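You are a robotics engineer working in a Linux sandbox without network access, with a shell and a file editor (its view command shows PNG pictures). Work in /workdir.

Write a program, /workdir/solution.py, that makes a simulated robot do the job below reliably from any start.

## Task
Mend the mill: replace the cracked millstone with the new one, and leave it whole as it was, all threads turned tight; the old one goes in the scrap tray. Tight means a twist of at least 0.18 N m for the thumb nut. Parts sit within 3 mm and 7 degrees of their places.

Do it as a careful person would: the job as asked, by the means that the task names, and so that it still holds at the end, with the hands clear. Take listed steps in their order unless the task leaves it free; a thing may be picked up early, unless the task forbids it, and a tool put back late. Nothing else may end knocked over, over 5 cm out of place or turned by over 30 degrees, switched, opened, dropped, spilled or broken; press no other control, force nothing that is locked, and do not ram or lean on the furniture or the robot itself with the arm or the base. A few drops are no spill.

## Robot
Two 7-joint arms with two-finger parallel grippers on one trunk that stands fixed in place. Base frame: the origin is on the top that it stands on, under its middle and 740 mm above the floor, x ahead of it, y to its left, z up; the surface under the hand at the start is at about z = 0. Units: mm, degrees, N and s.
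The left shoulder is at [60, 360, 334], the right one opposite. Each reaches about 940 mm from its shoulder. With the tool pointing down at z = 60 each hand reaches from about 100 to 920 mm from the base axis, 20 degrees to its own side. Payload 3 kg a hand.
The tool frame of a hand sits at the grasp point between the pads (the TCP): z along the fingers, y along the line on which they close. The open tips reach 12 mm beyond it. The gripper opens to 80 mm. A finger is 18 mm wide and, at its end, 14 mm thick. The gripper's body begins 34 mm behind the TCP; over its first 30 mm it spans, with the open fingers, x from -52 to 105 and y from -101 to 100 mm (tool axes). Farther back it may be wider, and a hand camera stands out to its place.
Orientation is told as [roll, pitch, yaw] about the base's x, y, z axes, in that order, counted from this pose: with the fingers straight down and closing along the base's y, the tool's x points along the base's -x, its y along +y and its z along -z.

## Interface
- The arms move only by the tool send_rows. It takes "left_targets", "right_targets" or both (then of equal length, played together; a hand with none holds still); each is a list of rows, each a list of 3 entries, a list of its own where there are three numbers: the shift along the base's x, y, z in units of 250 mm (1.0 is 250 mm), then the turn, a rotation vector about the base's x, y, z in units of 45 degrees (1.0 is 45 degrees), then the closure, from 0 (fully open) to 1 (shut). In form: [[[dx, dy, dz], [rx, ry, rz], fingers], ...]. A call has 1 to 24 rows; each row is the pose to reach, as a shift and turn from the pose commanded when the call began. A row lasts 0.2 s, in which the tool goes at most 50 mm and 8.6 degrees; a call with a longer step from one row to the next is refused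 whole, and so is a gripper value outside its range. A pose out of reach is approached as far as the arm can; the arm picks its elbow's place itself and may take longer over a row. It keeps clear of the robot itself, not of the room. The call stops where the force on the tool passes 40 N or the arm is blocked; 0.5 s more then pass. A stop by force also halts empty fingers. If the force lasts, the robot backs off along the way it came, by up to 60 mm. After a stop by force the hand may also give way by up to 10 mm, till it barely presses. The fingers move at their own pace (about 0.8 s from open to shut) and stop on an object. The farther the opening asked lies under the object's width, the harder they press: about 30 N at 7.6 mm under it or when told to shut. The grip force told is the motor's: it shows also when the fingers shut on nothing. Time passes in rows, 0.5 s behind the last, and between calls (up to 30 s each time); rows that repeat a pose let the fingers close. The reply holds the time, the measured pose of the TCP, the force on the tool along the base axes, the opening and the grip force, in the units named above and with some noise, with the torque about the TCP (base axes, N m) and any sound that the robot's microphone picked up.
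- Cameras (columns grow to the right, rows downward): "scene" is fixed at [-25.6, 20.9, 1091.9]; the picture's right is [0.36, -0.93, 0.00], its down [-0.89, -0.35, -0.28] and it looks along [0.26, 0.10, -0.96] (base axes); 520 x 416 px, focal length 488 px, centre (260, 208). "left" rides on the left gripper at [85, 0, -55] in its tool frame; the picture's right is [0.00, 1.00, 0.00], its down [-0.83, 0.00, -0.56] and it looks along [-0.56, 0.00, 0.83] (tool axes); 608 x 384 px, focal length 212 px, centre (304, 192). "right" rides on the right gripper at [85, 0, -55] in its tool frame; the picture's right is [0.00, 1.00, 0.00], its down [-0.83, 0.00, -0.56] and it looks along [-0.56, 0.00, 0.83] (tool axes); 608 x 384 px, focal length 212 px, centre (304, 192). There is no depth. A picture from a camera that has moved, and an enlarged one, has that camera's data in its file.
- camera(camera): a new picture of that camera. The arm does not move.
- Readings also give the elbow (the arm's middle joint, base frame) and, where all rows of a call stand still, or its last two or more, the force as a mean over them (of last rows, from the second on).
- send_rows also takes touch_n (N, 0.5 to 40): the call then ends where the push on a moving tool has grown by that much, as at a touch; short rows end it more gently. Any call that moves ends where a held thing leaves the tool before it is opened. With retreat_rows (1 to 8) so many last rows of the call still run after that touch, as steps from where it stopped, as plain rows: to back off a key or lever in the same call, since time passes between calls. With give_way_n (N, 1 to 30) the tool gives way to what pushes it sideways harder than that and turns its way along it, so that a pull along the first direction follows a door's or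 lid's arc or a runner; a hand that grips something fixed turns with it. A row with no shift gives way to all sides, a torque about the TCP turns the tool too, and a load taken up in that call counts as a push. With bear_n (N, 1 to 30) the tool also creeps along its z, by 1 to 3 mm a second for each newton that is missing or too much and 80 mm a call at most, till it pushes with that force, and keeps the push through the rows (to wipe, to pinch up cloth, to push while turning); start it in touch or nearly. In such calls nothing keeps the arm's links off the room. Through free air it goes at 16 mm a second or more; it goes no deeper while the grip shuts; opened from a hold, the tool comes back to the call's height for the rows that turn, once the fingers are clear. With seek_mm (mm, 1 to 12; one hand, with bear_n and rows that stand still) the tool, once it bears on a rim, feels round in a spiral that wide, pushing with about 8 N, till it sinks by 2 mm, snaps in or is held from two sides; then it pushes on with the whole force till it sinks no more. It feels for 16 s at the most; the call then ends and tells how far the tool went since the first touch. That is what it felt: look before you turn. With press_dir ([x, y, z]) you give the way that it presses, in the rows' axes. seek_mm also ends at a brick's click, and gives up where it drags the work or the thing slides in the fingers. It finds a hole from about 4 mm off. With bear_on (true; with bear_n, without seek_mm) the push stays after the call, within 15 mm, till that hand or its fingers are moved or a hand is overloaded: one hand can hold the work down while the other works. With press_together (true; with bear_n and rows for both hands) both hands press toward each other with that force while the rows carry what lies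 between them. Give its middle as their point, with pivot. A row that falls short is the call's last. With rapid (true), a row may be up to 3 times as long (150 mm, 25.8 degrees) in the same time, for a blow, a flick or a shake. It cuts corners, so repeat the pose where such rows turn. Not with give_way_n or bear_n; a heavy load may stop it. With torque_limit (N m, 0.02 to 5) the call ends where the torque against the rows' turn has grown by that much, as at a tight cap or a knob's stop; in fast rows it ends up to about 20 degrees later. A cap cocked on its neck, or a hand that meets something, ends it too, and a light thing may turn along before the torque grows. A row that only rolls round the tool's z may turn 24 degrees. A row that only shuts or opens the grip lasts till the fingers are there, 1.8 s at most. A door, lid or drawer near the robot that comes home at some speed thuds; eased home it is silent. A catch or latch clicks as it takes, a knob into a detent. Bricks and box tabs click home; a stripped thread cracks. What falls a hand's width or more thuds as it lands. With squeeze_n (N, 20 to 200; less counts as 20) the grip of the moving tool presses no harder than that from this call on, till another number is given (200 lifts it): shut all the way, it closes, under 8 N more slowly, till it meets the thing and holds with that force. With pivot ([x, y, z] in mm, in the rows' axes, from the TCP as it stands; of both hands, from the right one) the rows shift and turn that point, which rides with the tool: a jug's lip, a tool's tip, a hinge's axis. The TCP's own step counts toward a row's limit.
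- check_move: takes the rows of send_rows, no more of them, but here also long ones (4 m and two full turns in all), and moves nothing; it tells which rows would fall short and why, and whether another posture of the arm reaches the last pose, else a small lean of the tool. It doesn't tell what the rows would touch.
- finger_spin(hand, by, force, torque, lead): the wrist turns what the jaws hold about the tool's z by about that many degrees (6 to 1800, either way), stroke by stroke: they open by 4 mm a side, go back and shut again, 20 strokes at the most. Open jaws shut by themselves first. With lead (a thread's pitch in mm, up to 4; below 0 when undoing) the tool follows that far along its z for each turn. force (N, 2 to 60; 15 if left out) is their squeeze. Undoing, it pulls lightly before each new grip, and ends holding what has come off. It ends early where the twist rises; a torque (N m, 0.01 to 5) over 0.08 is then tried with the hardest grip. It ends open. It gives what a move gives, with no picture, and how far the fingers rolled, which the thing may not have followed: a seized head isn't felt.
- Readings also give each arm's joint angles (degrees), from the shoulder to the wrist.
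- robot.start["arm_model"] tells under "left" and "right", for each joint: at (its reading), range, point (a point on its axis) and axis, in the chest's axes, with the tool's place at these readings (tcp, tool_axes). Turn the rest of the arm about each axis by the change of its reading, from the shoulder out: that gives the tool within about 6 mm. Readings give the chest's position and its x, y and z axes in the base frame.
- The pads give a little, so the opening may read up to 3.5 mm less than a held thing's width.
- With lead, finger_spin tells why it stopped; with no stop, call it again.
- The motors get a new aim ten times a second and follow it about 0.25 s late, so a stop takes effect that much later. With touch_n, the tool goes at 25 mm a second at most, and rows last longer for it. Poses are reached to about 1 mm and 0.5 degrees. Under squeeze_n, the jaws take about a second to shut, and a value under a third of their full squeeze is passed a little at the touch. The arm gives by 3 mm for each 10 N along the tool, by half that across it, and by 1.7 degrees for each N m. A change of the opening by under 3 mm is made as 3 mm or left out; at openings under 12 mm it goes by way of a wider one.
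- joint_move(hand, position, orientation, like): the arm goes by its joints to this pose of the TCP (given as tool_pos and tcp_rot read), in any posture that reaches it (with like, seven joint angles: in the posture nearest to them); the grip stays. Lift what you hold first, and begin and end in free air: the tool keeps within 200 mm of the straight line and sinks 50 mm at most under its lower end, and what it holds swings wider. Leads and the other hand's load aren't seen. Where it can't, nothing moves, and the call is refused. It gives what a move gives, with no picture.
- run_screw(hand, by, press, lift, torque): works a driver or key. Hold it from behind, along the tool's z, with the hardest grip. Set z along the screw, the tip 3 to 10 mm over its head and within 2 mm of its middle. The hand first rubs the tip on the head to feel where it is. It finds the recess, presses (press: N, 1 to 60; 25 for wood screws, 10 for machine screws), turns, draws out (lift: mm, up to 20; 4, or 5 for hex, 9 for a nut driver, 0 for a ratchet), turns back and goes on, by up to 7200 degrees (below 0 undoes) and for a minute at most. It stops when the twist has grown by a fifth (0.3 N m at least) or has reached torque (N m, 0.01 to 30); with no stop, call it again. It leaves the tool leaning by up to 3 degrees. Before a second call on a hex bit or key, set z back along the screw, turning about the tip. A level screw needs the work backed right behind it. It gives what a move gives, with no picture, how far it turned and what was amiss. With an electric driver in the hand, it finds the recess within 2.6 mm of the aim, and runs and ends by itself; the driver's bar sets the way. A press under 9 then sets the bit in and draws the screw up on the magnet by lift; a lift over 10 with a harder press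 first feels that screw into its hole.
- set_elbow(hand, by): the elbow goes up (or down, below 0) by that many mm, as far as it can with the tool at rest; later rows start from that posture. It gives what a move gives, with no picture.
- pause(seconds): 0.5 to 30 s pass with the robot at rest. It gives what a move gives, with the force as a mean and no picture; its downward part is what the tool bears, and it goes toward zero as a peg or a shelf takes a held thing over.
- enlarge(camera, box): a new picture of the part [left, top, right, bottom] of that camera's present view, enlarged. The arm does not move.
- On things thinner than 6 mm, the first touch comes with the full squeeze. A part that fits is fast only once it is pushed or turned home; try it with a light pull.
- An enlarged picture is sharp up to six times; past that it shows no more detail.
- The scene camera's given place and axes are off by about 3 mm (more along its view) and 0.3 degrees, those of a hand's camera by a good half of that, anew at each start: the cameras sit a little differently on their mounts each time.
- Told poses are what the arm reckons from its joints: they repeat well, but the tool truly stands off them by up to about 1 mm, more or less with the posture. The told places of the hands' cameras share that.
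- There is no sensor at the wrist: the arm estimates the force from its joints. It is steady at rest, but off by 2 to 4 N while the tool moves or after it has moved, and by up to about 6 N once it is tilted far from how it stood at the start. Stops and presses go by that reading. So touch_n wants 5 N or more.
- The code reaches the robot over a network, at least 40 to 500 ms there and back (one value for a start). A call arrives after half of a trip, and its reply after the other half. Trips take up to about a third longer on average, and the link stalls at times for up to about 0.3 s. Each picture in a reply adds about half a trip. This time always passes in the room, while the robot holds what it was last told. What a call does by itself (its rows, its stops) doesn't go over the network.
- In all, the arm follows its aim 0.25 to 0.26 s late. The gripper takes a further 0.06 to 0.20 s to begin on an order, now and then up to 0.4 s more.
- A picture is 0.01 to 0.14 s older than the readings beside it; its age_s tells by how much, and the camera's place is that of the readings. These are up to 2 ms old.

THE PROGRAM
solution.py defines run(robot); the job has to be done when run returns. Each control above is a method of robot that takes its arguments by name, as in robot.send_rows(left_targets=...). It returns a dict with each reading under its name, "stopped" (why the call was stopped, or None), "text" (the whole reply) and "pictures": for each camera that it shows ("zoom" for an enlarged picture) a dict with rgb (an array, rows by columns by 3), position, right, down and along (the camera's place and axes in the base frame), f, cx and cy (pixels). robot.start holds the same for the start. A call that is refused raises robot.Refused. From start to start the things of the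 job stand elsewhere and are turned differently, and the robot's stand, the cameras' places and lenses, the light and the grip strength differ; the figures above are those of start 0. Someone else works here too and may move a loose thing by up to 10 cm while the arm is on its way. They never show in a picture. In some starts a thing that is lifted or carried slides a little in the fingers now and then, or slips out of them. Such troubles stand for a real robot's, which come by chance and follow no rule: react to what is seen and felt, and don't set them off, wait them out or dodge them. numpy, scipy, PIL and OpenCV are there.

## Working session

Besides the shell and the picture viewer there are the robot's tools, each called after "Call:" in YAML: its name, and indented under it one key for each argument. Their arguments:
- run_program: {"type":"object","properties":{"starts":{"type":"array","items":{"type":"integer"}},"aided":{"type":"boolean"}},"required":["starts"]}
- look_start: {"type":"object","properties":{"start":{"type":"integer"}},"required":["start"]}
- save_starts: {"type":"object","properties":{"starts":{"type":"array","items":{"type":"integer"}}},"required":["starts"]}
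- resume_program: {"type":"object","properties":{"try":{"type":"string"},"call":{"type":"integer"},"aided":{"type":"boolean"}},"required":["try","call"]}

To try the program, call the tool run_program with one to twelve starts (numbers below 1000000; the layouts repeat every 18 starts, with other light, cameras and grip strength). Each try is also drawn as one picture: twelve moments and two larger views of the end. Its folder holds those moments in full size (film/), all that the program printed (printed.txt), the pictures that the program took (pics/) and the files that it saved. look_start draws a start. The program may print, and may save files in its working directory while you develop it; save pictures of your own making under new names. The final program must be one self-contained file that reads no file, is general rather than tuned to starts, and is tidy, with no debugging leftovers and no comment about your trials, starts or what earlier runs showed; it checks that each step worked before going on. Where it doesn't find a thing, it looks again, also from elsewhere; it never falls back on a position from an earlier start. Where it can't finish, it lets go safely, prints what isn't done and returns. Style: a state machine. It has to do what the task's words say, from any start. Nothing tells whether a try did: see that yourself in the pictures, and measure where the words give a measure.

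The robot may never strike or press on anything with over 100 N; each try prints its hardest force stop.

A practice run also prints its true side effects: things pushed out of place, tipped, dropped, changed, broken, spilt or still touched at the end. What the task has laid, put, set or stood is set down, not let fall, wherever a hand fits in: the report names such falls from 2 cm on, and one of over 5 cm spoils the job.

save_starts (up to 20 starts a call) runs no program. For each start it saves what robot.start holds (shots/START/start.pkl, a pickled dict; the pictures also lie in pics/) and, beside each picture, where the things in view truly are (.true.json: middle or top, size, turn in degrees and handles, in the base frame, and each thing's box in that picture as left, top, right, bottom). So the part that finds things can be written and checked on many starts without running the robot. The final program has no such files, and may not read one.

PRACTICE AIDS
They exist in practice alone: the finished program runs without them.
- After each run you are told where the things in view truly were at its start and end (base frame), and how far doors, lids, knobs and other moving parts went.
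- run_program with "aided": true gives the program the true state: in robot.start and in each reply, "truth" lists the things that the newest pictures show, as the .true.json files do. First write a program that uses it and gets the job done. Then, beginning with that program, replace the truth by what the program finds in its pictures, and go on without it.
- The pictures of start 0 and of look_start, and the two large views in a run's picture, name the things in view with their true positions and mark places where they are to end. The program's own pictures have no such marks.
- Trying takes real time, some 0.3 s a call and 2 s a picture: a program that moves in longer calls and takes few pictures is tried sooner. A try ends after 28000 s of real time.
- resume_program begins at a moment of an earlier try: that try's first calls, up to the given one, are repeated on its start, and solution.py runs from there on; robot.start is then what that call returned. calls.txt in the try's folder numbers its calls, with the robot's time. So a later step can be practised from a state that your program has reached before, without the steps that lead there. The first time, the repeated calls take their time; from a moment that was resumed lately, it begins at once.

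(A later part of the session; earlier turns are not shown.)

```bash
cd /workdir; cut -c1-230 runs/020_start1/log.txt
```

```text
[   0.0 c  0 p  0] CLEAR_LEFT_ARM None 
[   8.3 c  5 p  1] SURVEY None 
[  12.1 c  9 p  3]    sweep mill [0.33, 0.14, 0.13, 0.11, 0.08] [260.1 150.2   0.    0.    0.    0. ] ERR [0.1 0.2 0. ] yaw 90.0 truetilt 0 1.5s
[  12.1 c  9 p  3]    table 0.44 [256.4 149.2   0.   90.1   0.    0. ] 2.6s
[  12.1 c  9 p  3]    sweep leaflet [0.44, 0.29, 0.28, 0.16, 0.0] [548.9 330.6   0.  270.1   0.    0. ] ERR [1.9 3.6 0. ] yaw 1.1 truetilt 0 2.6s
[  12.1 c  9 p  3]    sweep scrap tray [0.61, 0.37, 0.31, 0.31, 0.28] [ 260.8 -117.6   -0.    89.3   -0.    -0. ] ERR [ 1.8  1.4 -0. ] yaw -0.7 truetilt 0 2.3s
[  12.1 c 10 p  4]    check scrap tray 0.55 [ 261.1 -118.2   -0.    90.3   -0.    -0. ] ERR [ 2.1  0.8 -0. ] yaw 0.3 truetilt 0 0.2s
[  12.1 c 10 p  4]    hunt scrap tray 0.55 [ 261.1 -118.2   -0.    90.3   -0.    -0. ] ERR [ 2.1  0.8 -0. ] yaw 0.3 truetilt 0 2.4s
[  12.1 c 10 p  4]    sweep new millstone [0.51, 0.28, 0.17, 0.0, 0.0] [274.1 296.8   0.   -0.   -0.  -42.7] ERR [-0.9  1.8  0. ] yaw 1.3 truetilt 0 0.9s
[  12.1 c 11 p  5]    check new millstone 0.64 [275.7 297.1   0.   -0.   -0.  -43.6] ERR [0.7 2.1 0. ] yaw 0.4 truetilt 0 0.1s
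[  12.1 c 11 p  5]    hunt new millstone 0.64 [275.7 297.1   0.   -0.   -0.  -43.6] ERR [0.7 2.1 0. ] yaw 0.4 truetilt 0 1.0s
[  12.1 c 11 p  5] STUDY_MILL None 
[  24.8 c 13 p  5]    travel of 9 cost 1 [260.1 150.2 215.  -11.4   0.    0. ] 0.0s
[  29.0 c 16 p  6]    travel of 9 cost 6 [260.1 150.2 215.   98.6  35.    0. ] 0.0s
[  32.2 c 19 p  7]    travel of 9 cost 4 [260.1 150.2 215.  168.6   0.    0. ] 0.0s
[  32.2 c 20 p  8]    sweep crank [0.24, 0.09] [258.6 155.  144.7 270.7  20.5  -0.6] ERR [-1.4  5.  24.7] yaw 0.1 truetilt 0 1.4s
[  32.2 c 20 p  8]    calibrate [259.8 150.3   0.  -90.7   0.    0. ] [ 0.9 -1.4 -2.7 -0.   0.   0.1] ERR [-0.2  0.3  0. ] yaw -0.7 truetilt 0 0.4s
[  32.2 c 21 p  9]    check thumb nut 0.56 [259.7 150.5 133.4 -90.    0.   -0. ] ERR [-0.3  0.5 -0.6] yaw 0.0 truetilt 0 0.2s
[  32.2 c 21 p  9] SEARCH None 
[  36.6 c 23 p  9]    travel of 198 cost -2 [220.6 144.3 250.  188.6  34.    0. ] 0.2s
[  36.6 c 24 p 10]    sweep crank [0.29, 0.28, 0.18, 0.16, 0.1] [ 14.6   2.6  -0.  259.8   0.   -0. ] ERR [-245.4 -147.4 -120. ] yaw -10.2 truetilt 0 2.9s
[  36.6 c 25 p 11]    check crank 0.19 [  2.5   7.4  -0.  269.4   0.    0. ] ERR [-257.5 -142.6 -120. ] yaw -0.6 truetilt 0 0.1s
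[  36.6 c 26 p 12]    check crank 0.17 [259.2  24.8  53.4  91.7   0.    0. ] ERR [  -0.8 -125.2  -66.6] yaw -178.3 truetilt 0 0.2s
[  36.6 c 27 p 13]    check crank 0.11 [ 220.6 -161.4   25.    93.5   -0.     0. ] ERR [ -39.4 -311.4  -95. ] yaw -176.5 truetilt 0 0.2s
[  36.6 c 27 p 13]    sweep crank [0.45, 0.08, 0.04, 0.03, 0.01] [259.7 153.2 138.3 269.9  18.6   0.2] ERR [-0.3  3.2 18.3] yaw 0.1 truetilt 0 0.7s
[  36.6 c 28 p 14]    check crank 0.50 [259.6 153.3 140.4 269.3  19.1   0.9] ERR [-0.4  3.3 20.4] yaw 0.1 truetilt 0 0.2s
[  36.6 c 28 p 14]    hunt crank 0.50 [259.6 153.3 140.4 269.3  19.1   0.9] ERR [-0.4  3.3 20.4] yaw 0.1 truetilt 0 4.3s
[  36.6 c 28 p 14] APPROACH crank 
[  44.8 c 30 p 14]    travel of 5 cost 3 [259.6 149.9 154.3 120.1   0.    0. ] 0.0s
[  44.8 c 31 p 15]    check crank 0.34 [264.4 153.4 140.  253.8  25.9   8.3] ERR [ 4.4  3.4 20. ] yaw -7.9 truetilt 0 0.2s
[  44.8 c 32 p 16]    sweep crank [0.18, 0.12, 0.12, 0.09, 0.08] [257.9  47.7 111.8  91.3   0.    0. ] ERR [  -2.1 -102.3   -8.2] yaw -178.7 truetilt 0 1.0s
[  44.8 c 33 p 17]    check crank 0.18 [258.1  47.7 112.6  91.1   0.    0. ] ERR [  -1.9 -102.3   -7.4] yaw -178.9 truetilt 0 0.2s
[  44.8 c 33 p 17]    sweep crank [0.36, 0.13, 0.12, 0.11, 0.09] [262.2 154.5 133.1 259.6  22.6   3.9] ERR [ 2.2  4.5 13.1] yaw -6.5 truetilt 0 0.7s
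[  44.8 c 34 p 18]    check crank 0.36 [262.  154.5 131.3 254.5  19.8  10. ] ERR [ 2.   4.5 11.3] yaw -5.5 truetilt 0 0.2s
[  44.8 c 34 p 18]    sweep crank [0.22, 0.13, 0.11, 0.09, 0.06] [258.2  42.5 119.8   3.8  97.3  86. ] ERR [  -1.8 -107.5   -0.2] yaw 179.8 truetilt 0 1.7s
[  44.8 c 35 p 19]    check crank 0.23 [259.6  41.2 120.1   5.  102.1  83.3] ERR [  -0.4 -108.8    0.1] yaw 178.3 truetilt 0 0.2s
[  44.8 c 35 p 19]    sweep crank [0.25, 0.19, 0.17, 0.14, 0.06] [267.6 113.6 151.1  62.2 117.9   6. ] ERR [  7.6 -36.4  31.1] yaw 158.3 truetilt 0 7.5s
[  44.8 c 36 p 20]    check crank 0.24 [268.5 121.3 152.6  61.9 120.9   4.4] ERR [  8.5 -28.7  32.6] yaw 156.4 truetilt 0 0.2s
[  44.8 c 37 p 21]    check crank 0.22 [280.2  94.9 159.2 318.  109.8  -0.2] ERR [ 20.2 -55.1  39.2] yaw 47.8 truetilt 0 0.2s
[  44.8 c 38 p 22]    check crank 0.08 [234.9  66.2  99.4 351.2 117.4  -4. ] ERR [-25.1 -83.8 -20.6] yaw 77.1 truetilt 0 0.2s
[  44.8 c 38 p 22]    hunt crank 0.36 [262.  154.5 131.3 254.5  19.8  10. ] ERR [ 2.   4.5 11.3] yaw -5.5 truetilt 0 12.2s
[  44.8 c 39 p 23]    check crank 0.40 [262.  154.3 129.  247.1  16.4  17.9] ERR [2.  4.3 9. ] yaw -5.0 truetilt 0 0.2s
[  44.8 c 40 p 24]    sweep crank [0.19, 0.13, 0.12, 0.12, 0.08] [257.6  49.3 111.4  91.2   0.    0. ] ERR [  -2.4 -100.7   -8.6] yaw -178.8 truetilt 0 1.0s
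[  44.8 c 41 p 25]    check crank 0.18 [257.6  50.2 110.6  91.5   0.    0. ] ERR [ -2.4 -99.8  -9.4] yaw -178.5 truetilt 0 0.2s
[  44.8 c 41 p 25]    sweep crank [0.37, 0.14, 0.13, 0.12, 0.1] [261.3 154.6 130.6 259.   19.8   5.6] ERR [ 1.3  4.6 10.6] yaw -5.3 truetilt 0 0.7s
[  44.8 c 42 p 26]    check crank 0.40 [261.4 154.5 128.7 248.8  15.1  17.1] ERR [1.4 4.5 8.7] yaw -4.1 truetilt 0 0.2s
[  44.8 c 42 p 26]    sweep crank [0.24, 0.15, 0.13, 0.08, 0.06] [257.8  40.2 119.6   3.3  96.1  85.2] ERR [  -2.2 -109.8   -0.4] yaw 178.5 truetilt 0 1.6s
[  44.8 c 43 p 27]    check crank 0.23 [259.2  40.3 119.6   4.1  99.3  85.3] ERR [  -0.8 -109.7   -0.4] yaw 179.4 truetilt 0 0.2s
[  44.8 c 43 p 27]    sweep crank [0.22, 0.17, 0.16, 0.15, 0.12] [268.  113.3 150.3  53.9 118.1   5.2] ERR [  8.  -36.7  30.3] yaw 149.1 truetilt 0 6.8s
[  44.8 c 44 p 28]    check crank 0.23 [268.7 122.1 151.9  61.4 122.3   4.9] ERR [  8.7 -27.9  31.9] yaw 156.2 truetilt 0 0.3s
[  44.8 c 45 p 29]    check crank 0.21 [280.1  94.8 159.5 318.2 109.7  -0.1] ERR [ 20.1 -55.2  39.5] yaw 48.2 truetilt 0 0.2s
[  44.8 c 46 p 30]    check crank 0.06 [233.9  63.2 100.4  10.4 115.6  -3. ] ERR [-26.1 -86.8 -19.6] yaw 97.4 truetilt 0 0.2s
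[  44.8 c 46 p 30]    hunt crank 0.40 [261.4 154.5 128.7 248.8  15.1  17.1] ERR [1.4 4.5 8.7] yaw -4.1 truetilt 0 11.3s
[  44.8 c 46 p 30] APPROACH thumb nut fitting
[  71.6 c 48 p 30]    travel of 36 cost 0 [259.8 150.3 155.  120.    0.    0. ] 0.1s
[  71.6 c 49 p 31]    check thumb nut 0.52 [260.  150.  133.6 -90.7   0.   -0. ] ERR [ 0.  -0.  -0.4] yaw 0.3 truetilt 0 0.1s
[  74.6 c 51 p 31] UNSCREW thumb nut fitting
[  74.6 c 53 p 31]    strokes [-26.4 253.6] 0.0s
[ 144.3 c 86 p 31]    comes off True 7.400000000000006
[ 144.3 c 86 p 31] LIFT thumb nut fitting
[ 146.5 c 89 p 32]    in_fingers thumb nut 0.41 [  0.    0.   21.  149.3   0.   30. ] -> [ -0.7   0.5  21.9 149.3  -2.   30. ] ERR [-0.   0.2 -0.4] yaw -0.2 truetilt 0 0.2s
[ 146.5 c 89 p 32] SET_ASIDE thumb nut fitting
[ 150.3 c 91 p 32]    travel of 600 cost 40 [374.2  24.1  21.9 188.6  -2.    0. ] 0.7s
[ 153.2 c 93 p 32]    stop send_rows stopped in row 6 (right hand): the force on the tool changed by as much as was asked; the commanded pose now l [374.   23.5  21.8] 29.2
[ 155.1 c 96 p 33]    check thumb nut 0.42 [373.4  23.8  -0.  337.9  -0.   -0. ] ERR [-0.6  0.8 -0. ] yaw -0.1 truetilt 0 0.1s
[ 155.1 c 96 p 33] APPROACH crank fitting
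[ 158.7 c 98 p 33]    travel of 5 cost 4 [260.9 151.5 143.1 115.    0.    0. ] 0.0s
[ 158.7 c 99 p 34]    check crank 0.40 [261.  151.  123.6 249.   14.8  16.7] ERR [1.  2.  5.6] yaw -4.3 truetilt 3 0.2s
[ 158.7 c100 p 35]    sweep crank [0.49, 0.19, 0.09, 0.08, 0.07] [256.8 150.  114.2 270.9   1.4  -0. ] ERR [-3.2  1.  -3.8] yaw 0.9 truetilt 3 0.9s
[ 158.7 c101 p 36]    check crank 0.55 [258.9 151.4 119.3 270.1   3.6   0. ] ERR [-1.1  2.4  1.3] yaw 0.1 truetilt 3 0.1s
[ 158.7 c101 p 36]    hunt crank 0.55 [258.9 151.4 119.3 270.1   3.6   0. ] ERR [-1.1  2.4  1.3] yaw 0.1 truetilt 3 1.0s
[ 158.7 c102 p 37]    check crank 0.55 [259.  151.4 119.4 269.9   3.8   0. ] ERR [-1.   2.4  1.4] yaw -0.1 truetilt 3 0.1s
[ 158.7 c102 p 37] APPROACH crank fitting
[ 162.3 c104 p 37]    travel of 5 cost 1 [259.8 150.3 134.5  89.3   0.    0. ] 0.0s
[ 162.3 c105 p 38]    check crank 0.60 [259.4 151.7 119.3 -90.1   3.7   0. ] ERR [-0.6  2.7  1.3] yaw -0.1 truetilt 3 0.1s
[ 162.3 c106 p 39]    check crank 0.59 [259.3 152.  119.1 -90.1   4.2   0. ] ERR [-0.7  3.   1.1] yaw -0.1 truetilt 3 0.1s
[ 165.5 c108 p 39] LIFT crank fitting
[ 168.4 c111 p 40]    in_fingers crank 0.59 [   0.     0.    14.5 -180.     0.    30. ] -> [   0.3   -0.2   14.3 -180.     4.1   30. ] ERR [-0.2  2.5  1.6] yaw -0.6 truetilt 3 0.1s
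[ 168.4 c111 p 40] SET_ASIDE crank fitting
[ 172.6 c113 p 40]    travel of 600 cost 60 [453.8 -64.9  14.5  98.6   4.1   0. ] 0.6s
[ 176.3 c116 p 40]    stop send_rows stopped in row 7 (right hand): the force on the tool changed by as much as was asked; the commanded pose now l [453.4 -65.2  13.7] 29.2
[ 178.2 c119 p 41]    check crank 0.56 [453.6 -66.2  -0.  -80.8  -0.    0. ] ERR [-0.3  0.2 -0. ] yaw 0.2 truetilt 0 0.1s
[ 178.2 c119 p 41] APPROACH runner stone fitting
[ 181.3 c121 p 41]    travel of 4 cost 0 [259.8 150.3 134.   90.    0.    0. ] 0.0s
[ 181.3 c122 p 42]    check runner stone 0.68 [260.3 150.1  80.3 -90.    0.   -1.5] ERR [ 0.3  0.1 -0.2] yaw -1.5 truetilt 0 0.2s
[ 184.7 c124 p 42] LIFT runner stone fitting
[ 187.9 c127 p 43]    in_fingers runner stone 0.58 [   0.    0.   54. -180.    0.   14.] -> [ -0.6  -0.1  54.4 178.8   0.5  14. ] ERR [-0.6  0.5 -0.2] yaw -1.1 truetilt 0 0.3s
[ 187.9 c127 p 43] SET_ASIDE runner stone fitting
[ 191.8 c129 p 43]    travel of 600 cost 65 [146.3  67.4  54.4  68.6   0.5   0. ] 0.7s
[ 194.7 c131 p 43]    stop send_rows stopped in row 7 (right hand): the force on the tool changed by as much as was asked; the commanded pose now l [146.5  67.4  54.2] 13.7
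[ 197.0 c134 p 44]    check runner stone 0.70 [ 146.4   67.2   -0.  -111.5    0.    -0.1] ERR [-0.6  0.2 -0.5] yaw -0.6 truetilt 0 0.2s
[ 197.0 c134 p 44] APPROACH cracked millstone fitting
[ 200.2 c136 p 44]    travel of 36 cost 48 [260.8 153.   80.5  70.   45.    0. ] 0.1s
[ 200.2 c137 p 45]    check cracked millstone 0.66 [259.5 150.4  62.8 -90.   -0.   -0.3] ERR [-0.5  0.4 -1.2] yaw -0.3 truetilt 0 0.1s
[ 203.6 c139 p 45] LIFT cracked millstone fitting
[ 208.0 c142 p 46]    in_fingers cracked millstone 0.66 [   2.8    0.    16.5 -160.7   45.    58. ] -> [   2.3   -0.2   17.7 -160.4   44.4   58. ] ERR [-0.4  0.7 -1.1] yaw 0.0 truetilt 0 0.2s
[ 208.0 c142 p 46] SCRAP cracked millstone fitting
[ 212.1 c144 p 46]    travel of 960 cost 49 [ 259.1 -119.3   29.1   30.3   29.4    0. ] 0.9s
[ 212.1 c145 p 47]    check scrap tray 0.66 [ 259.7 -118.8   -0.    90.    -0.    -0. ] ERR [ 0.7  0.2 -0. ] yaw -0.0 truetilt 0 0.2s
[ 216.6 c148 p 47]    stop send_rows stopped in row 7 (right hand): the force on the tool changed by as much as was asked; the commanded pose now l [ 257.8 -119.6   26.7] 56.9
[ 218.8 c151 p 48]    check cracked millstone 0.70 [ 256.4 -119.6    2.4 -129.7    0.    -0.8] ERR [-0.6  0.4 -1.6] yaw 0.5 truetilt 0 0.1s
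[ 218.8 c152 p 49]    check cracked millstone 0.70 [ 256.8 -119.8    2.6 -129.7    0.    -0.8] ERR [-0.2  0.2 -1.4] yaw 0.5 truetilt 0 0.1s
[ 218.8 c152 p 49] APPROACH new millstone fitting
[ 223.7 c154 p 49]    travel of 65 cost 65 [278.5 297.6  16.5  10.   45.    0. ] 0.1s
[ 223.7 c155 p 50]    check new millstone 0.68 [275.1 295.6  -0.   -0.    0.  -43.7] ERR [ 0.1  0.6 -0. ] yaw 0.3 truetilt 0 0.1s
[ 226.8 c158 p 51]    check new millstone 0.59 [274.2 295.4  -0.   -0.    0.  -38.9] ERR [-0.8  0.4 -0. ] yaw 5.1 truetilt 0 0.1s
[ 226.8 c158 p 51] LIFT new millstone fitting
[ 230.7 c161 p 52]    in_fingers new millstone 0.55 [  2.8  -0.   16.5 -53.7  45.   58. ] -> [  2.6  -0.4  17.8 -53.6  44.5  58. ] ERR [ 0.4  0.8 -1.3] yaw 0.3 truetilt 0 0.1s
[ 230.7 c161 p 52] FIT new millstone fitting
[ 233.6 c163 p 52]    travel of 4 cost 28 [261.3 152.4  81.8  52.9  44.5   0. ] 0.0s
[ 233.6 c164 p 53]    in_fingers new millstone 0.64 [  2.6   0.   17.8 -53.6  44.5  58. ] -> [  2.1  -0.6  17.8 -53.4  44.8  58. ] ERR [ 0.1  0.3 -1.4] yaw 0.3 truetilt 0 0.2s
[ 241.5 c167 p 53]    stop send_rows stopped in row 13 (right hand): the force on the tool changed by as much as was asked; the commanded pose now  [261.  152.2  80.1] 56.9
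[ 244.5 c170 p 54]    check new millstone 0.69 [259.6 150.3  63.1  -0.7  -0.   -0.2] ERR [-0.4  0.3 -0.9] yaw 0.0 truetilt 0 0.1s
[ 244.5 c170 p 54] APPROACH runner stone fitting
[ 247.4 c172 p 54]    travel of 7 cost 3 [146.4  67.2  54.   68.4   0.    0. ] 0.0s
[ 247.4 c173 p 55]    check runner stone 0.69 [ 146.3   67.1   -0.  -111.6    0.    -2.7] ERR [-0.7  0.1 -0.5] yaw -3.2 truetilt 0 0.1s
[ 250.5 c176 p 56]    check runner stone 0.62 [ 146.2   67.1   -0.  -114.2    0.     2.1] ERR [-0.8  0.1 -0.5] yaw -1.1 truetilt 0 0.1s
[ 250.5 c176 p 56] LIFT runner stone fitting
[ 254.8 c180 p 57]    in_fingers runner stone 0.59 [  0.   0.  54. 180.   0.  14.] -> [ -1.3  -0.8  53.6 177.6   0.7  14. ] ERR [-0.2  0.8 -0.4] yaw -3.0 truetilt 1 0.2s
[ 254.8 c180 p 57] FIT runner stone fitting
[ 258.1 c182 p 57]    travel of 4 cost 1 [259.8 149.  133.6  89.3   0.7   0. ] 0.0s
[ 258.1 c183 p 58]    in_fingers runner stone 0.56 [ -1.3   0.   53.6 180.    0.7  14. ] -> [ -1.2  -0.4  55.  178.3   0.6  14. ] ERR [-0.5  0.7 -0.8] yaw -1.6 truetilt 0 0.2s
[ 261.8 c185 p 58]    stop send_rows stopped in row 10 (right hand): the force on the tool changed by as much as was asked; the commanded pose now  [260.  149.9 187.1] 13.7
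[ 261.8 c186 p 59]    in_fingers runner stone 0.58 [ -1.2   0.   55.  180.    0.6  14. ] -> [ -1.4   0.   54.5 178.8   0.5  14. ] ERR [ 0.1  0.2 -0.9] yaw -1.1 truetilt 0 0.3s
[ 271.6 c187 p 59]    stop send_rows stopped in row 2 (right hand): it sank and bears again, or is held from two sides; the commanded pose is now t [260.1 148.6 134. ] 13.7
[ 271.6 c187 p 59]    text ["right joints allow a turn about the tool's z of: [140.0, -230.0]", 'the right tool went since the first touch: [0.4, -1.0, 0.1]', 'stopped in row 2 (right hand): it sank and bears again, or is held fro
[ 272.6 c188 p 59]    stop send_rows stopped in row 2 (right hand): the force on the tool changed by as much as was asked; the commanded pose now l [260.  148.6 133.9] 13.7
[ 275.5 c191 p 60]    check runner stone 0.66 [259.8 149.8  80.7 269.3   0.   -0.9] ERR [-0.2 -0.2  0.2] yaw -0.6 truetilt 0 0.2s
[ 275.5 c191 p 60] APPROACH crank fitting
[ 278.7 c193 p 60]    travel of 10 cost 0 [453.6 -66.2  14.5  99.2   0.    0. ] 0.0s
[ 278.7 c194 p 61]    check crank 0.55 [453.7 -66.3  -0.  -80.8   0.    0. ] ERR [-0.2  0.1 -0. ] yaw 0.2 truetilt 0 0.1s
[ 281.7 c197 p 62]    check crank 0.57 [453.5 -67.1  -0.  -80.6   0.    0. ] ERR [-0.4 -0.6 -0. ] yaw 0.4 truetilt 0 0.1s
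[ 281.7 c197 p 62] LIFT crank fitting
[ 285.1 c200 p 63]    in_fingers crank 0.66 [  0.   -0.   14.5 180.    0.   30. ] -> [  -0.7   -0.2   15.  -179.7    0.9   30. ] ERR [-0.8  1.5 -1.5] yaw 0.4 truetilt 0 0.1s
[ 285.1 c200 p 63] FIT crank fitting
[ 288.6 c202 p 63]    travel of 1 cost 1 [259.8 149.6 135.   89.    0.9   0. ] 0.0s
[ 288.6 c203 p 64]    in_fingers crank 0.60 [  -0.7    0.    15.  -179.7    0.9   30. ] -> [  -0.4   -0.3   15.3 -179.9    0.8   30. ] ERR [-0.8  0.8 -1.4] yaw 0.2 truetilt 1 0.1s
[ 293.2 c205 p 64]    stop send_rows stopped in row 13 (right hand): the force on the tool changed by as much as was asked; the commanded pose now  [260.1 150.5 134.3] 29.2
[ 295.9 c208 p 65]    check crank 0.60 [259.7 151.1 119.6 -90.8   3.3   0. ] ERR [-1.   2.1  1.6] yaw 0.2 truetilt 3 0.1s
[ 295.9 c209 p 66]    check crank 0.61 [259.8 151.5 119.3 -90.8   4.1   0. ] ERR [-0.9  2.5  1.3] yaw 0.2 truetilt 3 0.1s
[ 295.9 c209 p 66] APPROACH thumb nut fitting
[ 299.1 c211 p 66]    travel of 72 cost 1 [373.4  23.8  21.  100.    0.    0. ] 0.1s
[ 299.1 c212 p 67]    check thumb nut 0.64 [373.3  22.9  -0.  337.9  -0.   -0. ] ERR [-0.7 -0.1 -0. ] yaw -0.1 truetilt 0 0.1s
[ 302.1 c215 p 68]    check thumb nut 0.49 [373.6  22.6  -0.  337.9   0.   -0. ] ERR [-0.4 -0.4 -0. ] yaw -0.1 truetilt 0 0.1s
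[ 302.1 c215 p 68] LIFT thumb nut fitting
[ 306.3 c219 p 69]    in_fingers thumb nut 0.51 [  -0.     0.    21.  -122.1   -0.    30. ] -> [  -2.5   -0.3   21.7 -122.1   -1.8   30. ] ERR [-0.9  1.2 -1.4] yaw 0.1 truetilt 0 0.2s
[ 306.3 c219 p 69] FIT thumb nut fitting
[ 309.5 c221 p 69]    travel of 24 cost 0 [260.5 147.9 155.7 106.4  -1.8   0. ] 0.1s
[ 309.5 c222 p 70]    in_fingers thumb nut 0.52 [  -2.5    0.    21.7 -122.1   -1.8   30. ] -> [  -2.5    0.1   21.8 -122.1   -2.    30. ] ERR [-1.   0.9 -0.9] yaw 0.4 truetilt 2 0.2s
[ 313.5 c225 p 70]    stop send_rows stopped in row 8 (right hand): the force on the tool changed by as much as was asked; the commanded pose now l [260.4 148.8 162.3] 29.2
[ 313.5 c225 p 70] SCREW_ON thumb nut fitting
[ 313.5 c227 p 70]    strokes [-26.4 253.6] 0.0s
[ 319.9 c232 p 70]    stop send_rows stopped in row 5 (right hand): the torque grew by the amount asked; the commanded pose is now the measured one [259.9 150.1 162.9] 29.2
[ 343.9 c235 p 70]    text ['fingers rolled: 360.0', 'strokes: 3']
[ 373.9 c236 p 70]    text ['fingers rolled: 360.0', 'strokes: 3']
[ 403.6 c237 p 70]    text ['fingers rolled: 360.0', 'strokes: 3']
[ 432.7 c238 p 70]    text ['fingers rolled: 360.0', 'strokes: 3']
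[ 461.8 c239 p 70]    text ['fingers rolled: 360.0', 'strokes: 3']
[ 498.0 c240 p 70]    stop finger_spin the twist at the wrist rose to the torque asked for [259.7 150.2 154.6] 45.2
[ 498.0 c240 p 70]    text ['fingers rolled: 294.0', 'strokes: 4', 'stopped: the twist at the wrist rose to the torque asked for']
[ 524.6 c241 p 70]    stop finger_spin the twist at the wrist rose to the torque asked for [259.3 150.6 154.1] 44.9
[ 524.6 c241 p 70]    text ['fingers rolled: 120.0', 'strokes: 4', 'stopped: the twist at the wrist rose to the torque asked for']
[ 526.9 c243 p 70] INSPECT thumb nut fitting
[ 528.6 c245 p 70]    travel of 24 cost 0 [259.8 150.3 215.  155.1   0.    0. ] 0.1s
[ 528.6 c246 p 71]    check thumb nut 0.50 [259.5 150.3 133.3 -15.7   0.   -0. ] ERR [-0.5  0.3 -0.7] yaw 0.3 truetilt 0 0.1s
[ 528.6 c247 p 72]    check thumb nut 0.53 [259.2 150.5 133.  -15.7   0.   -0. ] ERR [-0.8  0.5 -1. ] yaw 0.3 truetilt 0 0.2s
[ 528.6 c248 p 73]    check crank 0.43 [259.4 150.7 119.7 -92.6   1.3  -0. ] ERR [-1.   0.7 -0.3] yaw -0.6 truetilt 0 0.1s
[ 528.6 c249 p 74]    check crank 0.42 [259.7 150.8 120.3 -92.8   1.7  -0. ] ERR [-0.7  0.9  0.3] yaw -0.8 truetilt 0 0.1s
[ 528.6 c250 p 75]    sweep crank [0.27, 0.26, 0.13, 0.09, 0.03] [197.  105.2   0.  269.8   0.   -0. ] ERR [ -63.3  -44.8 -120. ] yaw 1.8 truetilt 0 1.0s
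[ 528.6 c251 p 76]    check crank 0.24 [199.5 104.1   0.  267.8   0.   -0. ] ERR [ -60.9  -45.9 -120. ] yaw -0.2 truetilt 0 0.2s
[ 528.6 c252 p 77]    check crank 0.20 [219.1 126.5  56.7 274.6  -0.   -0. ] ERR [-41.3 -23.5 -63.3] yaw 6.6 truetilt 0 0.2s
[ 528.6 c252 p 77]    sweep crank [0.23, 0.09, 0.08, 0.08, 0.07] [267.  152.4 145.5 257.5  21.2   3.6] ERR [ 6.6  2.4 25.5] yaw -6.9 truetilt 0 0.9s
[ 528.6 c253 p 78]    check crank 0.22 [267.  152.8 142.5 254.8  18.2   7. ] ERR [ 6.7  2.8 22.5] yaw -6.3 truetilt 0 0.2s
[ 528.6 c253 p 78]    sweep crank [0.27, 0.21, 0.14, 0.13, 0.09] [207.  111.1  13.3 179.4  94.5  90. ] ERR [ -53.4  -38.9 -106.7] yaw 1.4 truetilt 0 1.6s
[ 528.6 c254 p 79]    check crank 0.15 [220.  108.5  13.4 171.4  92.8  92.9] ERR [ -40.4  -41.4 -106.6] yaw -3.7 truetilt 0 0.2s
[ 528.6 c255 p 80]    check crank 0.22 [233.1 124.7  61.9 180.4  92.4  94.7] ERR [-27.3 -25.3 -58.1] yaw 7.2 truetilt 0 0.2s
[ 528.6 c255 p 80]    sweep crank [0.35, 0.32, 0.27, 0.19, 0.06] [210.4  48.8  15.  177.5  64.8 186.8] ERR [ -50.  -101.1 -105. ] yaw 96.3 truetilt 0 7.6s
[ 528.6 c256 p 81]    check crank 0.38 [211.2  48.9  15.8 177.8  64.1 192.3] ERR [ -49.2 -101.1 -104.2] yaw 102.1 truetilt 0 0.3s
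[ 528.6 c257 p 82]    check crank 0.33 [224.2  58.4  73.5  -2.4 117.2 159.3] ERR [-36.1 -91.6 -46.5] yaw -111.1 truetilt 0 0.2s
[ 528.6 c258 p 83]    check crank 0.29 [237.  123.6  63.1 177.8  64.   83.2] ERR [-23.4 -26.3 -56.9] yaw -6.9 truetilt 0 0.2s
[ 528.6 c258 p 83]    hunt crank 0.38 [211.2  48.9  15.8 177.8  64.1 192.3] ERR [ -49.2 -101.1 -104.2] yaw 102.1 truetilt 0 12.9s
[ 546.0 c260 p 83]    travel of 144 cost 1 [ 259.7 -118.8  400.   135.    15.     0. ] 0.1s
[ 546.0 c261 p 84]    check scrap tray 0.69 [ 259.3 -118.9   -0.    89.9   -0.    -0. ] ERR [ 0.3  0.1 -0. ] yaw -0.1 truetilt 0 0.2s
[ 546.0 c262 p 85]    check cracked millstone 0.68 [ 256.5 -120.     0.9 -129.7    0.    -1.2] ERR [-0.5 -0.  -3.1] yaw 0.2 truetilt 0 0.1s
[ 546.0 c262 p 85] FINISH thumb nut fitting
[ 546.0 c262 p 85] END done True
```

View /workdir/runs/020_start0/film.png

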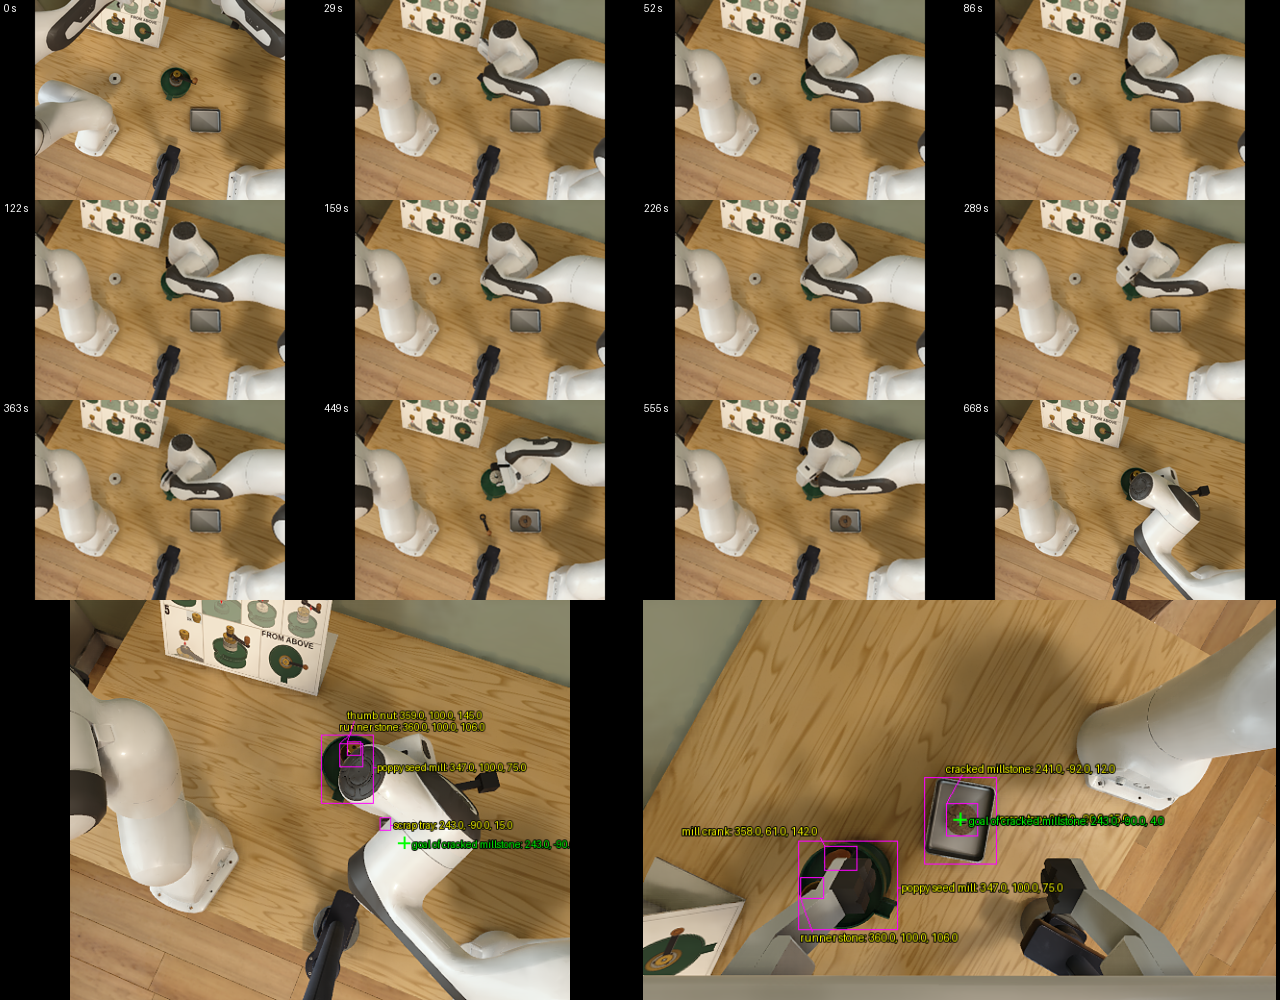

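```bash
cd /workdir && awk '{t=substr($0,2,6)+0; if (t>=20 && t<=420) print}' runs/020_start0/log.txt | grep -v "sweep" | sed -e 's/  */ /g' -e 's/truetilt/tt/' | cut -c1-150 | awk '!/check/ || NR<30 || ($4=="check" && 0) || /check crank 0\.[3-9]/' | head -130
```

```text
[ 28.5 c 13 p 5] travel of 9 cost 1 [359.3 99.2 215. -23.1 0. 0. ] 0.0s
[ 33.5 c 16 p 6] travel of 9 cost 6 [359.3 99.2 215. 86.9 35. 0. ] 0.0s
[ 37.5 c 19 p 7] travel of 9 cost 3 [359.3 99.2 215. 156.9 0. 0. ] 0.0s
[ 37.5 c 20 p 8] calibrate [359.8 99.9 0. -90.7 -0. 0. ] [ 1.5 0.7 1.6 -0. 0.3 -0.1] ERR [-0.2 -0.1 0. ] yaw -0.7 tt 0 0.5s
[ 37.5 c 21 p 9] check thumb nut 0.57 [359.6 100. 133.5 -90. 0. -0. ] ERR [-0.4 -0. -0.5] yaw 0.0 tt 0 0.1s
[ 37.5 c 21 p 9] SEARCH None 
[ 43.1 c 23 p 9] travel of 198 cost -2 [325.8 121. 250. 146.9 34. 0. ] 0.2s
[ 43.1 c 25 p 11] check crank 0.25 [360.6 -9.2 59.7 89.9 0. 0. ] ERR [ 0.6 -109.2 -60.3] yaw 179.9 tt 0 0.2s
[ 43.1 c 26 p 12] check crank 0.11 [195.1 -49.2 25.2 293.3 0. 0. ] ERR [-164.9 -149.2 -94.8] yaw 23.3 tt 0 0.2s
[ 43.1 c 27 p 13] check crank 0.12 [ 226.2 -119.3 26.8 110.9 0. 0. ] ERR [-133.8 -219.3 -93.2] yaw -159.1 tt 0 0.2s
[ 43.1 c 28 p 14] check crank 0.43 [359.6 103.8 144.2 271.3 21.1 -1.2] ERR [-0.4 3.8 24.2] yaw 0.1 tt 0 0.2s
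[ 43.1 c 28 p 14] hunt crank 0.43 [359.6 103.8 144.2 271.3 21.1 -1.2] ERR [-0.4 3.8 24.2] yaw 0.1 tt 0 3.9s
[ 43.1 c 28 p 14] APPROACH crank 
[ 52.3 c 30 p 14] travel of 5 cost 1 [359.7 100.1 158. 120.1 0. 0. ] 0.0s
[ 52.3 c 31 p 15] check crank 0.26 [364.2 100.4 143.6 263.6 26.7 0.3] ERR [ 4.2 0.4 23.6] yaw -6.1 tt 0 0.2s
[ 52.3 c 33 p 17] check crank 0.20 [357.9 -3.5 112.3 90.8 0. 0. ] ERR [ -2.1 -103.5 -7.7] yaw -179.2 tt 0 0.2s
[ 52.3 c 34 p 18] check crank 0.17 [305.4 -74.1 27.9 110.1 0. 0. ] ERR [ -54.6 -174.1 -92.1] yaw -159.9 tt 0 0.1s
[ 52.3 c 35 p 19] check crank 0.29 [362.6 100.3 139.1 266.6 19.2 0.1] ERR [ 2.6 0.3 19.1] yaw -3.3 tt 0 0.2s
[ 52.3 c 36 p 20] check crank 0.19 [273.5 -6.2 28.9 21.6 96.9 -95.2] ERR [ -86.5 -106.2 -91.1] yaw 16.3 tt 0 0.2s
[ 52.3 c 37 p 21] check crank 0.22 [304.2 -81.3 35.8 16.6 98.4 97.6] ERR [ -55.8 -181.3 -84.2] yaw -155.8 tt 0 0.2s
[ 52.3 c 38 p 22] check crank 0.24 [351. 10.4 119.3 -2.5 103.6 77.9] ERR [ -9. -89.6 -0.7] yaw 165.4 tt 0 0.2s
[ 52.3 c 39 p 23] check crank 0.19 [328.7 -22.2 103.6 19.9 113.6 -0.4] ERR [ -31.3 -122.2 -16.4] yaw 109.5 tt 0 0.2s
[ 52.3 c 40 p 24] check crank 0.20 [306.3 -78. 41.3 17.8 101. 95.7] ERR [ -53.7 -178. -78.7] yaw -156.5 tt 0 0.2s
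[ 52.3 c 41 p 25] check crank 0.26 [368.2 71.7 153.7 60.2 123. 1.1] ERR [ 8.2 -28.3 33.7] yaw 151.3 tt 0 0.2s
[ 52.3 c 41 p 25] hunt crank 0.29 [362.6 100.3 139.1 266.6 19.2 0.1] ERR [ 2.6 0.3 19.1] yaw -3.3 tt 0 13.3s
[ 52.3 c 42 p 26] check crank 0.32 [363.7 103.4 138.7 257.8 26.6 4.8] ERR [ 3.7 3.4 18.7] yaw -7.4 tt 0 0.2s
[ 52.3 c 44 p 28] check crank 0.17 [304.9 -71.8 27.6 110.8 -0. 0. ] ERR [ -55.1 -171.8 -92.4] yaw -159.2 tt 0 0.1s
[ 52.3 c 45 p 29] check crank 0.19 [357.9 -3.4 112.2 90.8 0. 0. ] ERR [ -2.1 -103.4 -7.8] yaw -179.2 tt 0 0.1s
[ 52.3 c 46 p 30] check crank 0.28 [362.9 100. 140. 266.9 20.3 -0.7] ERR [ 2.9 0. 20. ] yaw -3.8 tt 0 0.2s
[ 52.3 c 52 p 36] hunt crank 0.28 [362.9 100. 140. 266.9 20.3 -0.7] ERR [ 2.9 0. 20. ] yaw -3.8 tt 0 12.0s
[ 52.3 c 53 p 37] check crank 0.31 [363.8 103.2 139.6 257.2 27.5 5.2] ERR [ 3.8 3.2 19.6] yaw -7.5 tt 0 0.2s
[ 52.3 c 63 p 47] hunt crank 0.28 [362.5 100.3 138.8 266.9 19. -0.2] ERR [ 2.5 0.3 18.8] yaw -3.3 tt 0 11.9s
[ 52.3 c 63 p 47] APPROACH crank fitting
[ 106.2 c 65 p 47] travel of 5 cost 0 [362.7 98.5 152.9 112.5 0. 0. ] 0.0s
[ 106.2 c 66 p 48] check crank 0.32 [364.1 102.5 140.5 256.8 30. 5.3] ERR [ 4.1 2.5 20.5] yaw -8.0 tt 0 0.2s
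[ 106.2 c 77 p 59] hunt crank 0.28 [363. 100.6 145.9 269.3 33.6 -4.1] ERR [ 3. 0.6 25.9] yaw -4.9 tt 0 12.1s
[ 127.0 c 79 p 59] LIFT crank fitting
[ 130.9 c 81 p 59] stop send_rows stopped in row 5 (right hand): the held thing left the tool; the commanded pose is now the measured one [363. 97.6 1
[ 130.9 c 81 p 59] TROUBLE the crank slipped out of the fingers
[ 130.9 c 81 p 59] RECOVER crank fitting
[ 133.5 c 83 p 59] SEARCH crank 
[ 136.8 c 85 p 59] travel of 198 cost -3 [346.2 138.4 250. 116.7 34. 0. ] 0.2s
[ 136.8 c 88 p 62] check crank 0.45 [359.2 103.7 140.2 268.4 18.1 1.9] ERR [-0.8 3.7 20.2] yaw 0.3 tt 0 0.2s
[ 136.8 c 88 p 62] hunt crank 0.45 [359.2 103.7 140.2 268.4 18.1 1.9] ERR [-0.8 3.7 20.2] yaw 0.3 tt 0 3.2s
[ 136.8 c 88 p 62] APPROACH crank 
[ 144.6 c 90 p 62] travel of 5 cost 2 [359.1 100.4 154.1 75.3 0. 0. ] 0.0s
[ 144.6 c 91 p 63] check crank 0.31 [357.6 104.4 138.8 281.7 26.1 -8.1] ERR [-2.4 4.4 18.8] yaw 3.6 tt 0 0.2s
[ 144.6 c 94 p 66] check crank 0.30 [357.8 100.9 144.1 274.3 31.5 -1.3] ERR [-2.2 0.9 24.1] yaw 3.0 tt 0 0.2s
[ 144.6 c100 p 72] hunt crank 0.30 [357.8 100.9 144.1 274.3 31.5 -1.3] ERR [-2.2 0.9 24.1] yaw 3.0 tt 0 11.7s
[ 144.6 c101 p 73] check crank 0.30 [358. 105.8 136.9 284.6 22.6 -11.6] ERR [-2. 5.8 16.9] yaw 3.0 tt 0 0.2s
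[ 144.6 c104 p 76] check crank 0.30 [356.5 101. 144.6 281.1 34.3 -5.5] ERR [-3.5 1. 24.6] yaw 5.6 tt 0 0.2s
[ 144.6 c110 p 82] hunt crank 0.30 [356.5 101. 144.6 281.1 34.3 -5.5] ERR [-3.5 1. 24.6] yaw 5.6 tt 0 11.8s
[ 144.6 c111 p 83] check crank 0.34 [357.3 104.1 135.4 289.1 28.2 -13.4] ERR [-2.7 4.1 15.4] yaw 5.7 tt 0 0.2s
[ 144.6 c120 p 92] hunt crank 0.29 [356.8 101.9 143.6 280.8 33. -5.7] ERR [-3.2 1.9 23.6] yaw 5.1 tt 0 11.8s
[ 144.6 c121 p 93] check crank 0.36 [357.8 102.5 134.1 291.7 32. -14.7] ERR [-2.2 2.5 14.1] yaw 7.0 tt 0 0.2s
[ 144.6 c124 p 96] check crank 0.30 [356.4 101.1 144.2 281.1 33.9 -5.6] ERR [-3.6 1.1 24.2] yaw 5.5 tt 0 0.2s
[ 144.6 c128 p100] check crank 0.30 [354.6 88.8 160.7 290.2 52.7 -7.2] ERR [ -5.4 -11.2 40.7] yaw 12.9 tt 0 0.2s
[ 144.6 c130 p102] hunt crank 0.30 [354.6 88.8 160.7 290.2 52.7 -7.2] ERR [ -5.4 -11.2 40.7] yaw 12.9 tt 0 13.1s
[ 144.6 c131 p103] check crank 0.35 [357.4 104.5 133.7 290.8 27. -15.4] ERR [-2.6 4.5 13.7] yaw 5.4 tt 0 0.2s
[ 144.6 c134 p106] check crank 0.30 [356.7 101.5 144. 280.8 33.8 -5.5] ERR [-3.3 1.5 24. ] yaw 5.3 tt 0 0.2s
[ 144.6 c139 p111] hunt crank 0.30 [356.7 101.5 144. 280.8 33.8 -5.5] ERR [-3.3 1.5 24. ] yaw 5.3 tt 0 12.5s
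[ 144.6 c140 p112] check crank 0.38 [357.5 105. 131.2 290. 23.6 -15.3] ERR [-2.5 5. 11.2] yaw 4.7 tt 0 0.2s
[ 144.6 c149 p121] hunt crank 0.29 [357.7 100.6 144.2 275. 30.9 -1.9] ERR [-2.3 0.6 24.2] yaw 3.1 tt 0 12.5s
[ 144.6 c149 p121] APPROACH thumb nut fitting
[ 246.3 c151 p121] travel of 36 cost 0 [359.8 99.9 155. 80. 0. 0. ] 0.1s
[ 250.1 c154 p122] UNSCREW thumb nut fitting
[ 250.1 c156 p122] strokes [-38.1 241.9] 0.0s
[ 328.0 c189 p122] comes off True 7.400000000000006
[ 328.0 c189 p122] LIFT thumb nut fitting
[ 330.6 c192 p123] in_fingers thumb nut 0.56 [ 0. 0. 21. -170.7 0. 30. ] -> [ -1.7 -0. 22.4 -170.7 -2.1 30. ] ERR [-0.6 -1.3 -1.1] yaw 0.2 tt 0 0.2s
[ 330.6 c192 p123] SET_ASIDE thumb nut fitting
[ 335.9 c194 p123] travel of 600 cost 40 [446.5 -47.4 22.4 176.9 -2.1 0. ] 0.7s
[ 339.2 c196 p123] stop send_rows stopped in row 7 (right hand): the force on the tool changed by as much as was asked; the commanded pose now l [446.
[ 343.0 c200 p124] APPROACH crank fitting
[ 348.9 c203 p124] travel of 5 cost 5 [358.9 101.1 144.8 79.7 0. 0. ] 0.0s
[ 348.9 c204 p125] check crank 0.35 [358.3 102.9 126.7 287.1 23.9 -14. ] ERR [-0.7 3.9 8.7] yaw 3.2 tt 3 0.2s
[ 348.9 c208 p129] check crank 0.63 [359.5 100.7 119.4 266.6 3.8 3.6] ERR [0.5 1.7 1.4] yaw 0.2 tt 3 0.1s
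[ 348.9 c208 p129] hunt crank 0.63 [359.5 100.7 119.4 266.6 3.8 3.6] ERR [0.5 1.7 1.4] yaw 0.2 tt 3 2.2s
[ 348.9 c209 p130] check crank 0.63 [359.5 100.7 119.4 266.6 3.8 3.6] ERR [0.5 1.7 1.4] yaw 0.2 tt 3 0.1s
[ 348.9 c209 p130] APPROACH crank fitting
[ 356.9 c212 p130] travel of 5 cost 15 [359.8 99.9 134.5 74.3 0. 0. ] 0.0s
[ 356.9 c213 p131] check crank 0.60 [359.5 100.8 119.6 -89.9 3.5 0. ] ERR [0.5 1.8 1.6] yaw 0.1 tt 3 0.1s
[ 356.9 c214 p132] check crank 0.61 [359.6 101. 119.6 -89.8 4. 0. ] ERR [0.6 2. 1.6] yaw 0.2 tt 3 0.1s
[ 361.3 c216 p132] LIFT crank fitting
[ 364.8 c219 p133] in_fingers crank 0.54 [ 0. 0. 14.5 -165. 0. 30. ] -> [ -0.5 -0.1 15.2 -164.6 3.8 30. ] ERR [0.9 1.5 2.4] yaw -0.1 tt 4 0.2s
[ 364.8 c219 p133] SET_ASIDE crank fitting
[ 369.2 c221 p133] travel of 600 cost 37 [189.4 99.7 15.2 26.9 3.8 0. ] 0.7s
[ 373.5 c224 p133] stop send_rows stopped in row 6 (right hand): the force on the tool changed by as much as was asked; the commanded pose now l [189.
[ 376.3 c227 p134] check crank 0.61 [ 190.1 98.5 -0. -138.1 -0. -0. ] ERR [ 0.2 -0.5 -0. ] yaw -0.1 tt 0 0.1s
[ 376.3 c227 p134] APPROACH runner stone fitting
[ 379.6 c229 p134] travel of 4 cost 1 [359.8 99.9 134. 0. 0. 0. ] 0.0s
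[ 383.7 c232 p135] LIFT runner stone fitting
[ 387.5 c235 p136] in_fingers runner stone 0.59 [ 0. 0. 54. -90. 0. 14.] -> [ -0.1 0.5 54.7 -90.5 0.1 14. ] ERR [ 0.1 -0.8 -0.8] yaw -0.3 tt 0 0.3s
[ 387.5 c235 p136] SET_ASIDE runner stone fitting
[ 392.4 c237 p136] travel of 600 cost 57 [526. 64.6 54.7 -3.1 0.1 0. ] 0.7s
[ 395.8 c239 p136] stop send_rows stopped in row 7 (right hand): the force on the tool changed by as much as was asked; the commanded pose now l [526.
[ 398.6 c242 p137] APPROACH cracked millstone fitting
[ 402.4 c244 p137] travel of 36 cost 48 [362.7 99.9 80.5 0. 45. 0. ] 0.1s
[ 406.6 c247 p138] LIFT cracked millstone fitting
[ 411.6 c250 p139] in_fingers cracked millstone 0.65 [ 2.8 0. 16.5 -90.7 45. 58. ] -> [ 2.6 0.5 18.3 -90. 43.9 58. ] ERR [ 0.5 -1. -1.8] yaw 0.0 tt 0 
[ 411.6 c250 p139] SCRAP cracked millstone fitting
[ 416.0 c252 p139] travel of 960 cost 42 [241.7 -90.8 29.8 35. 28.9 0. ] 1.0s
```

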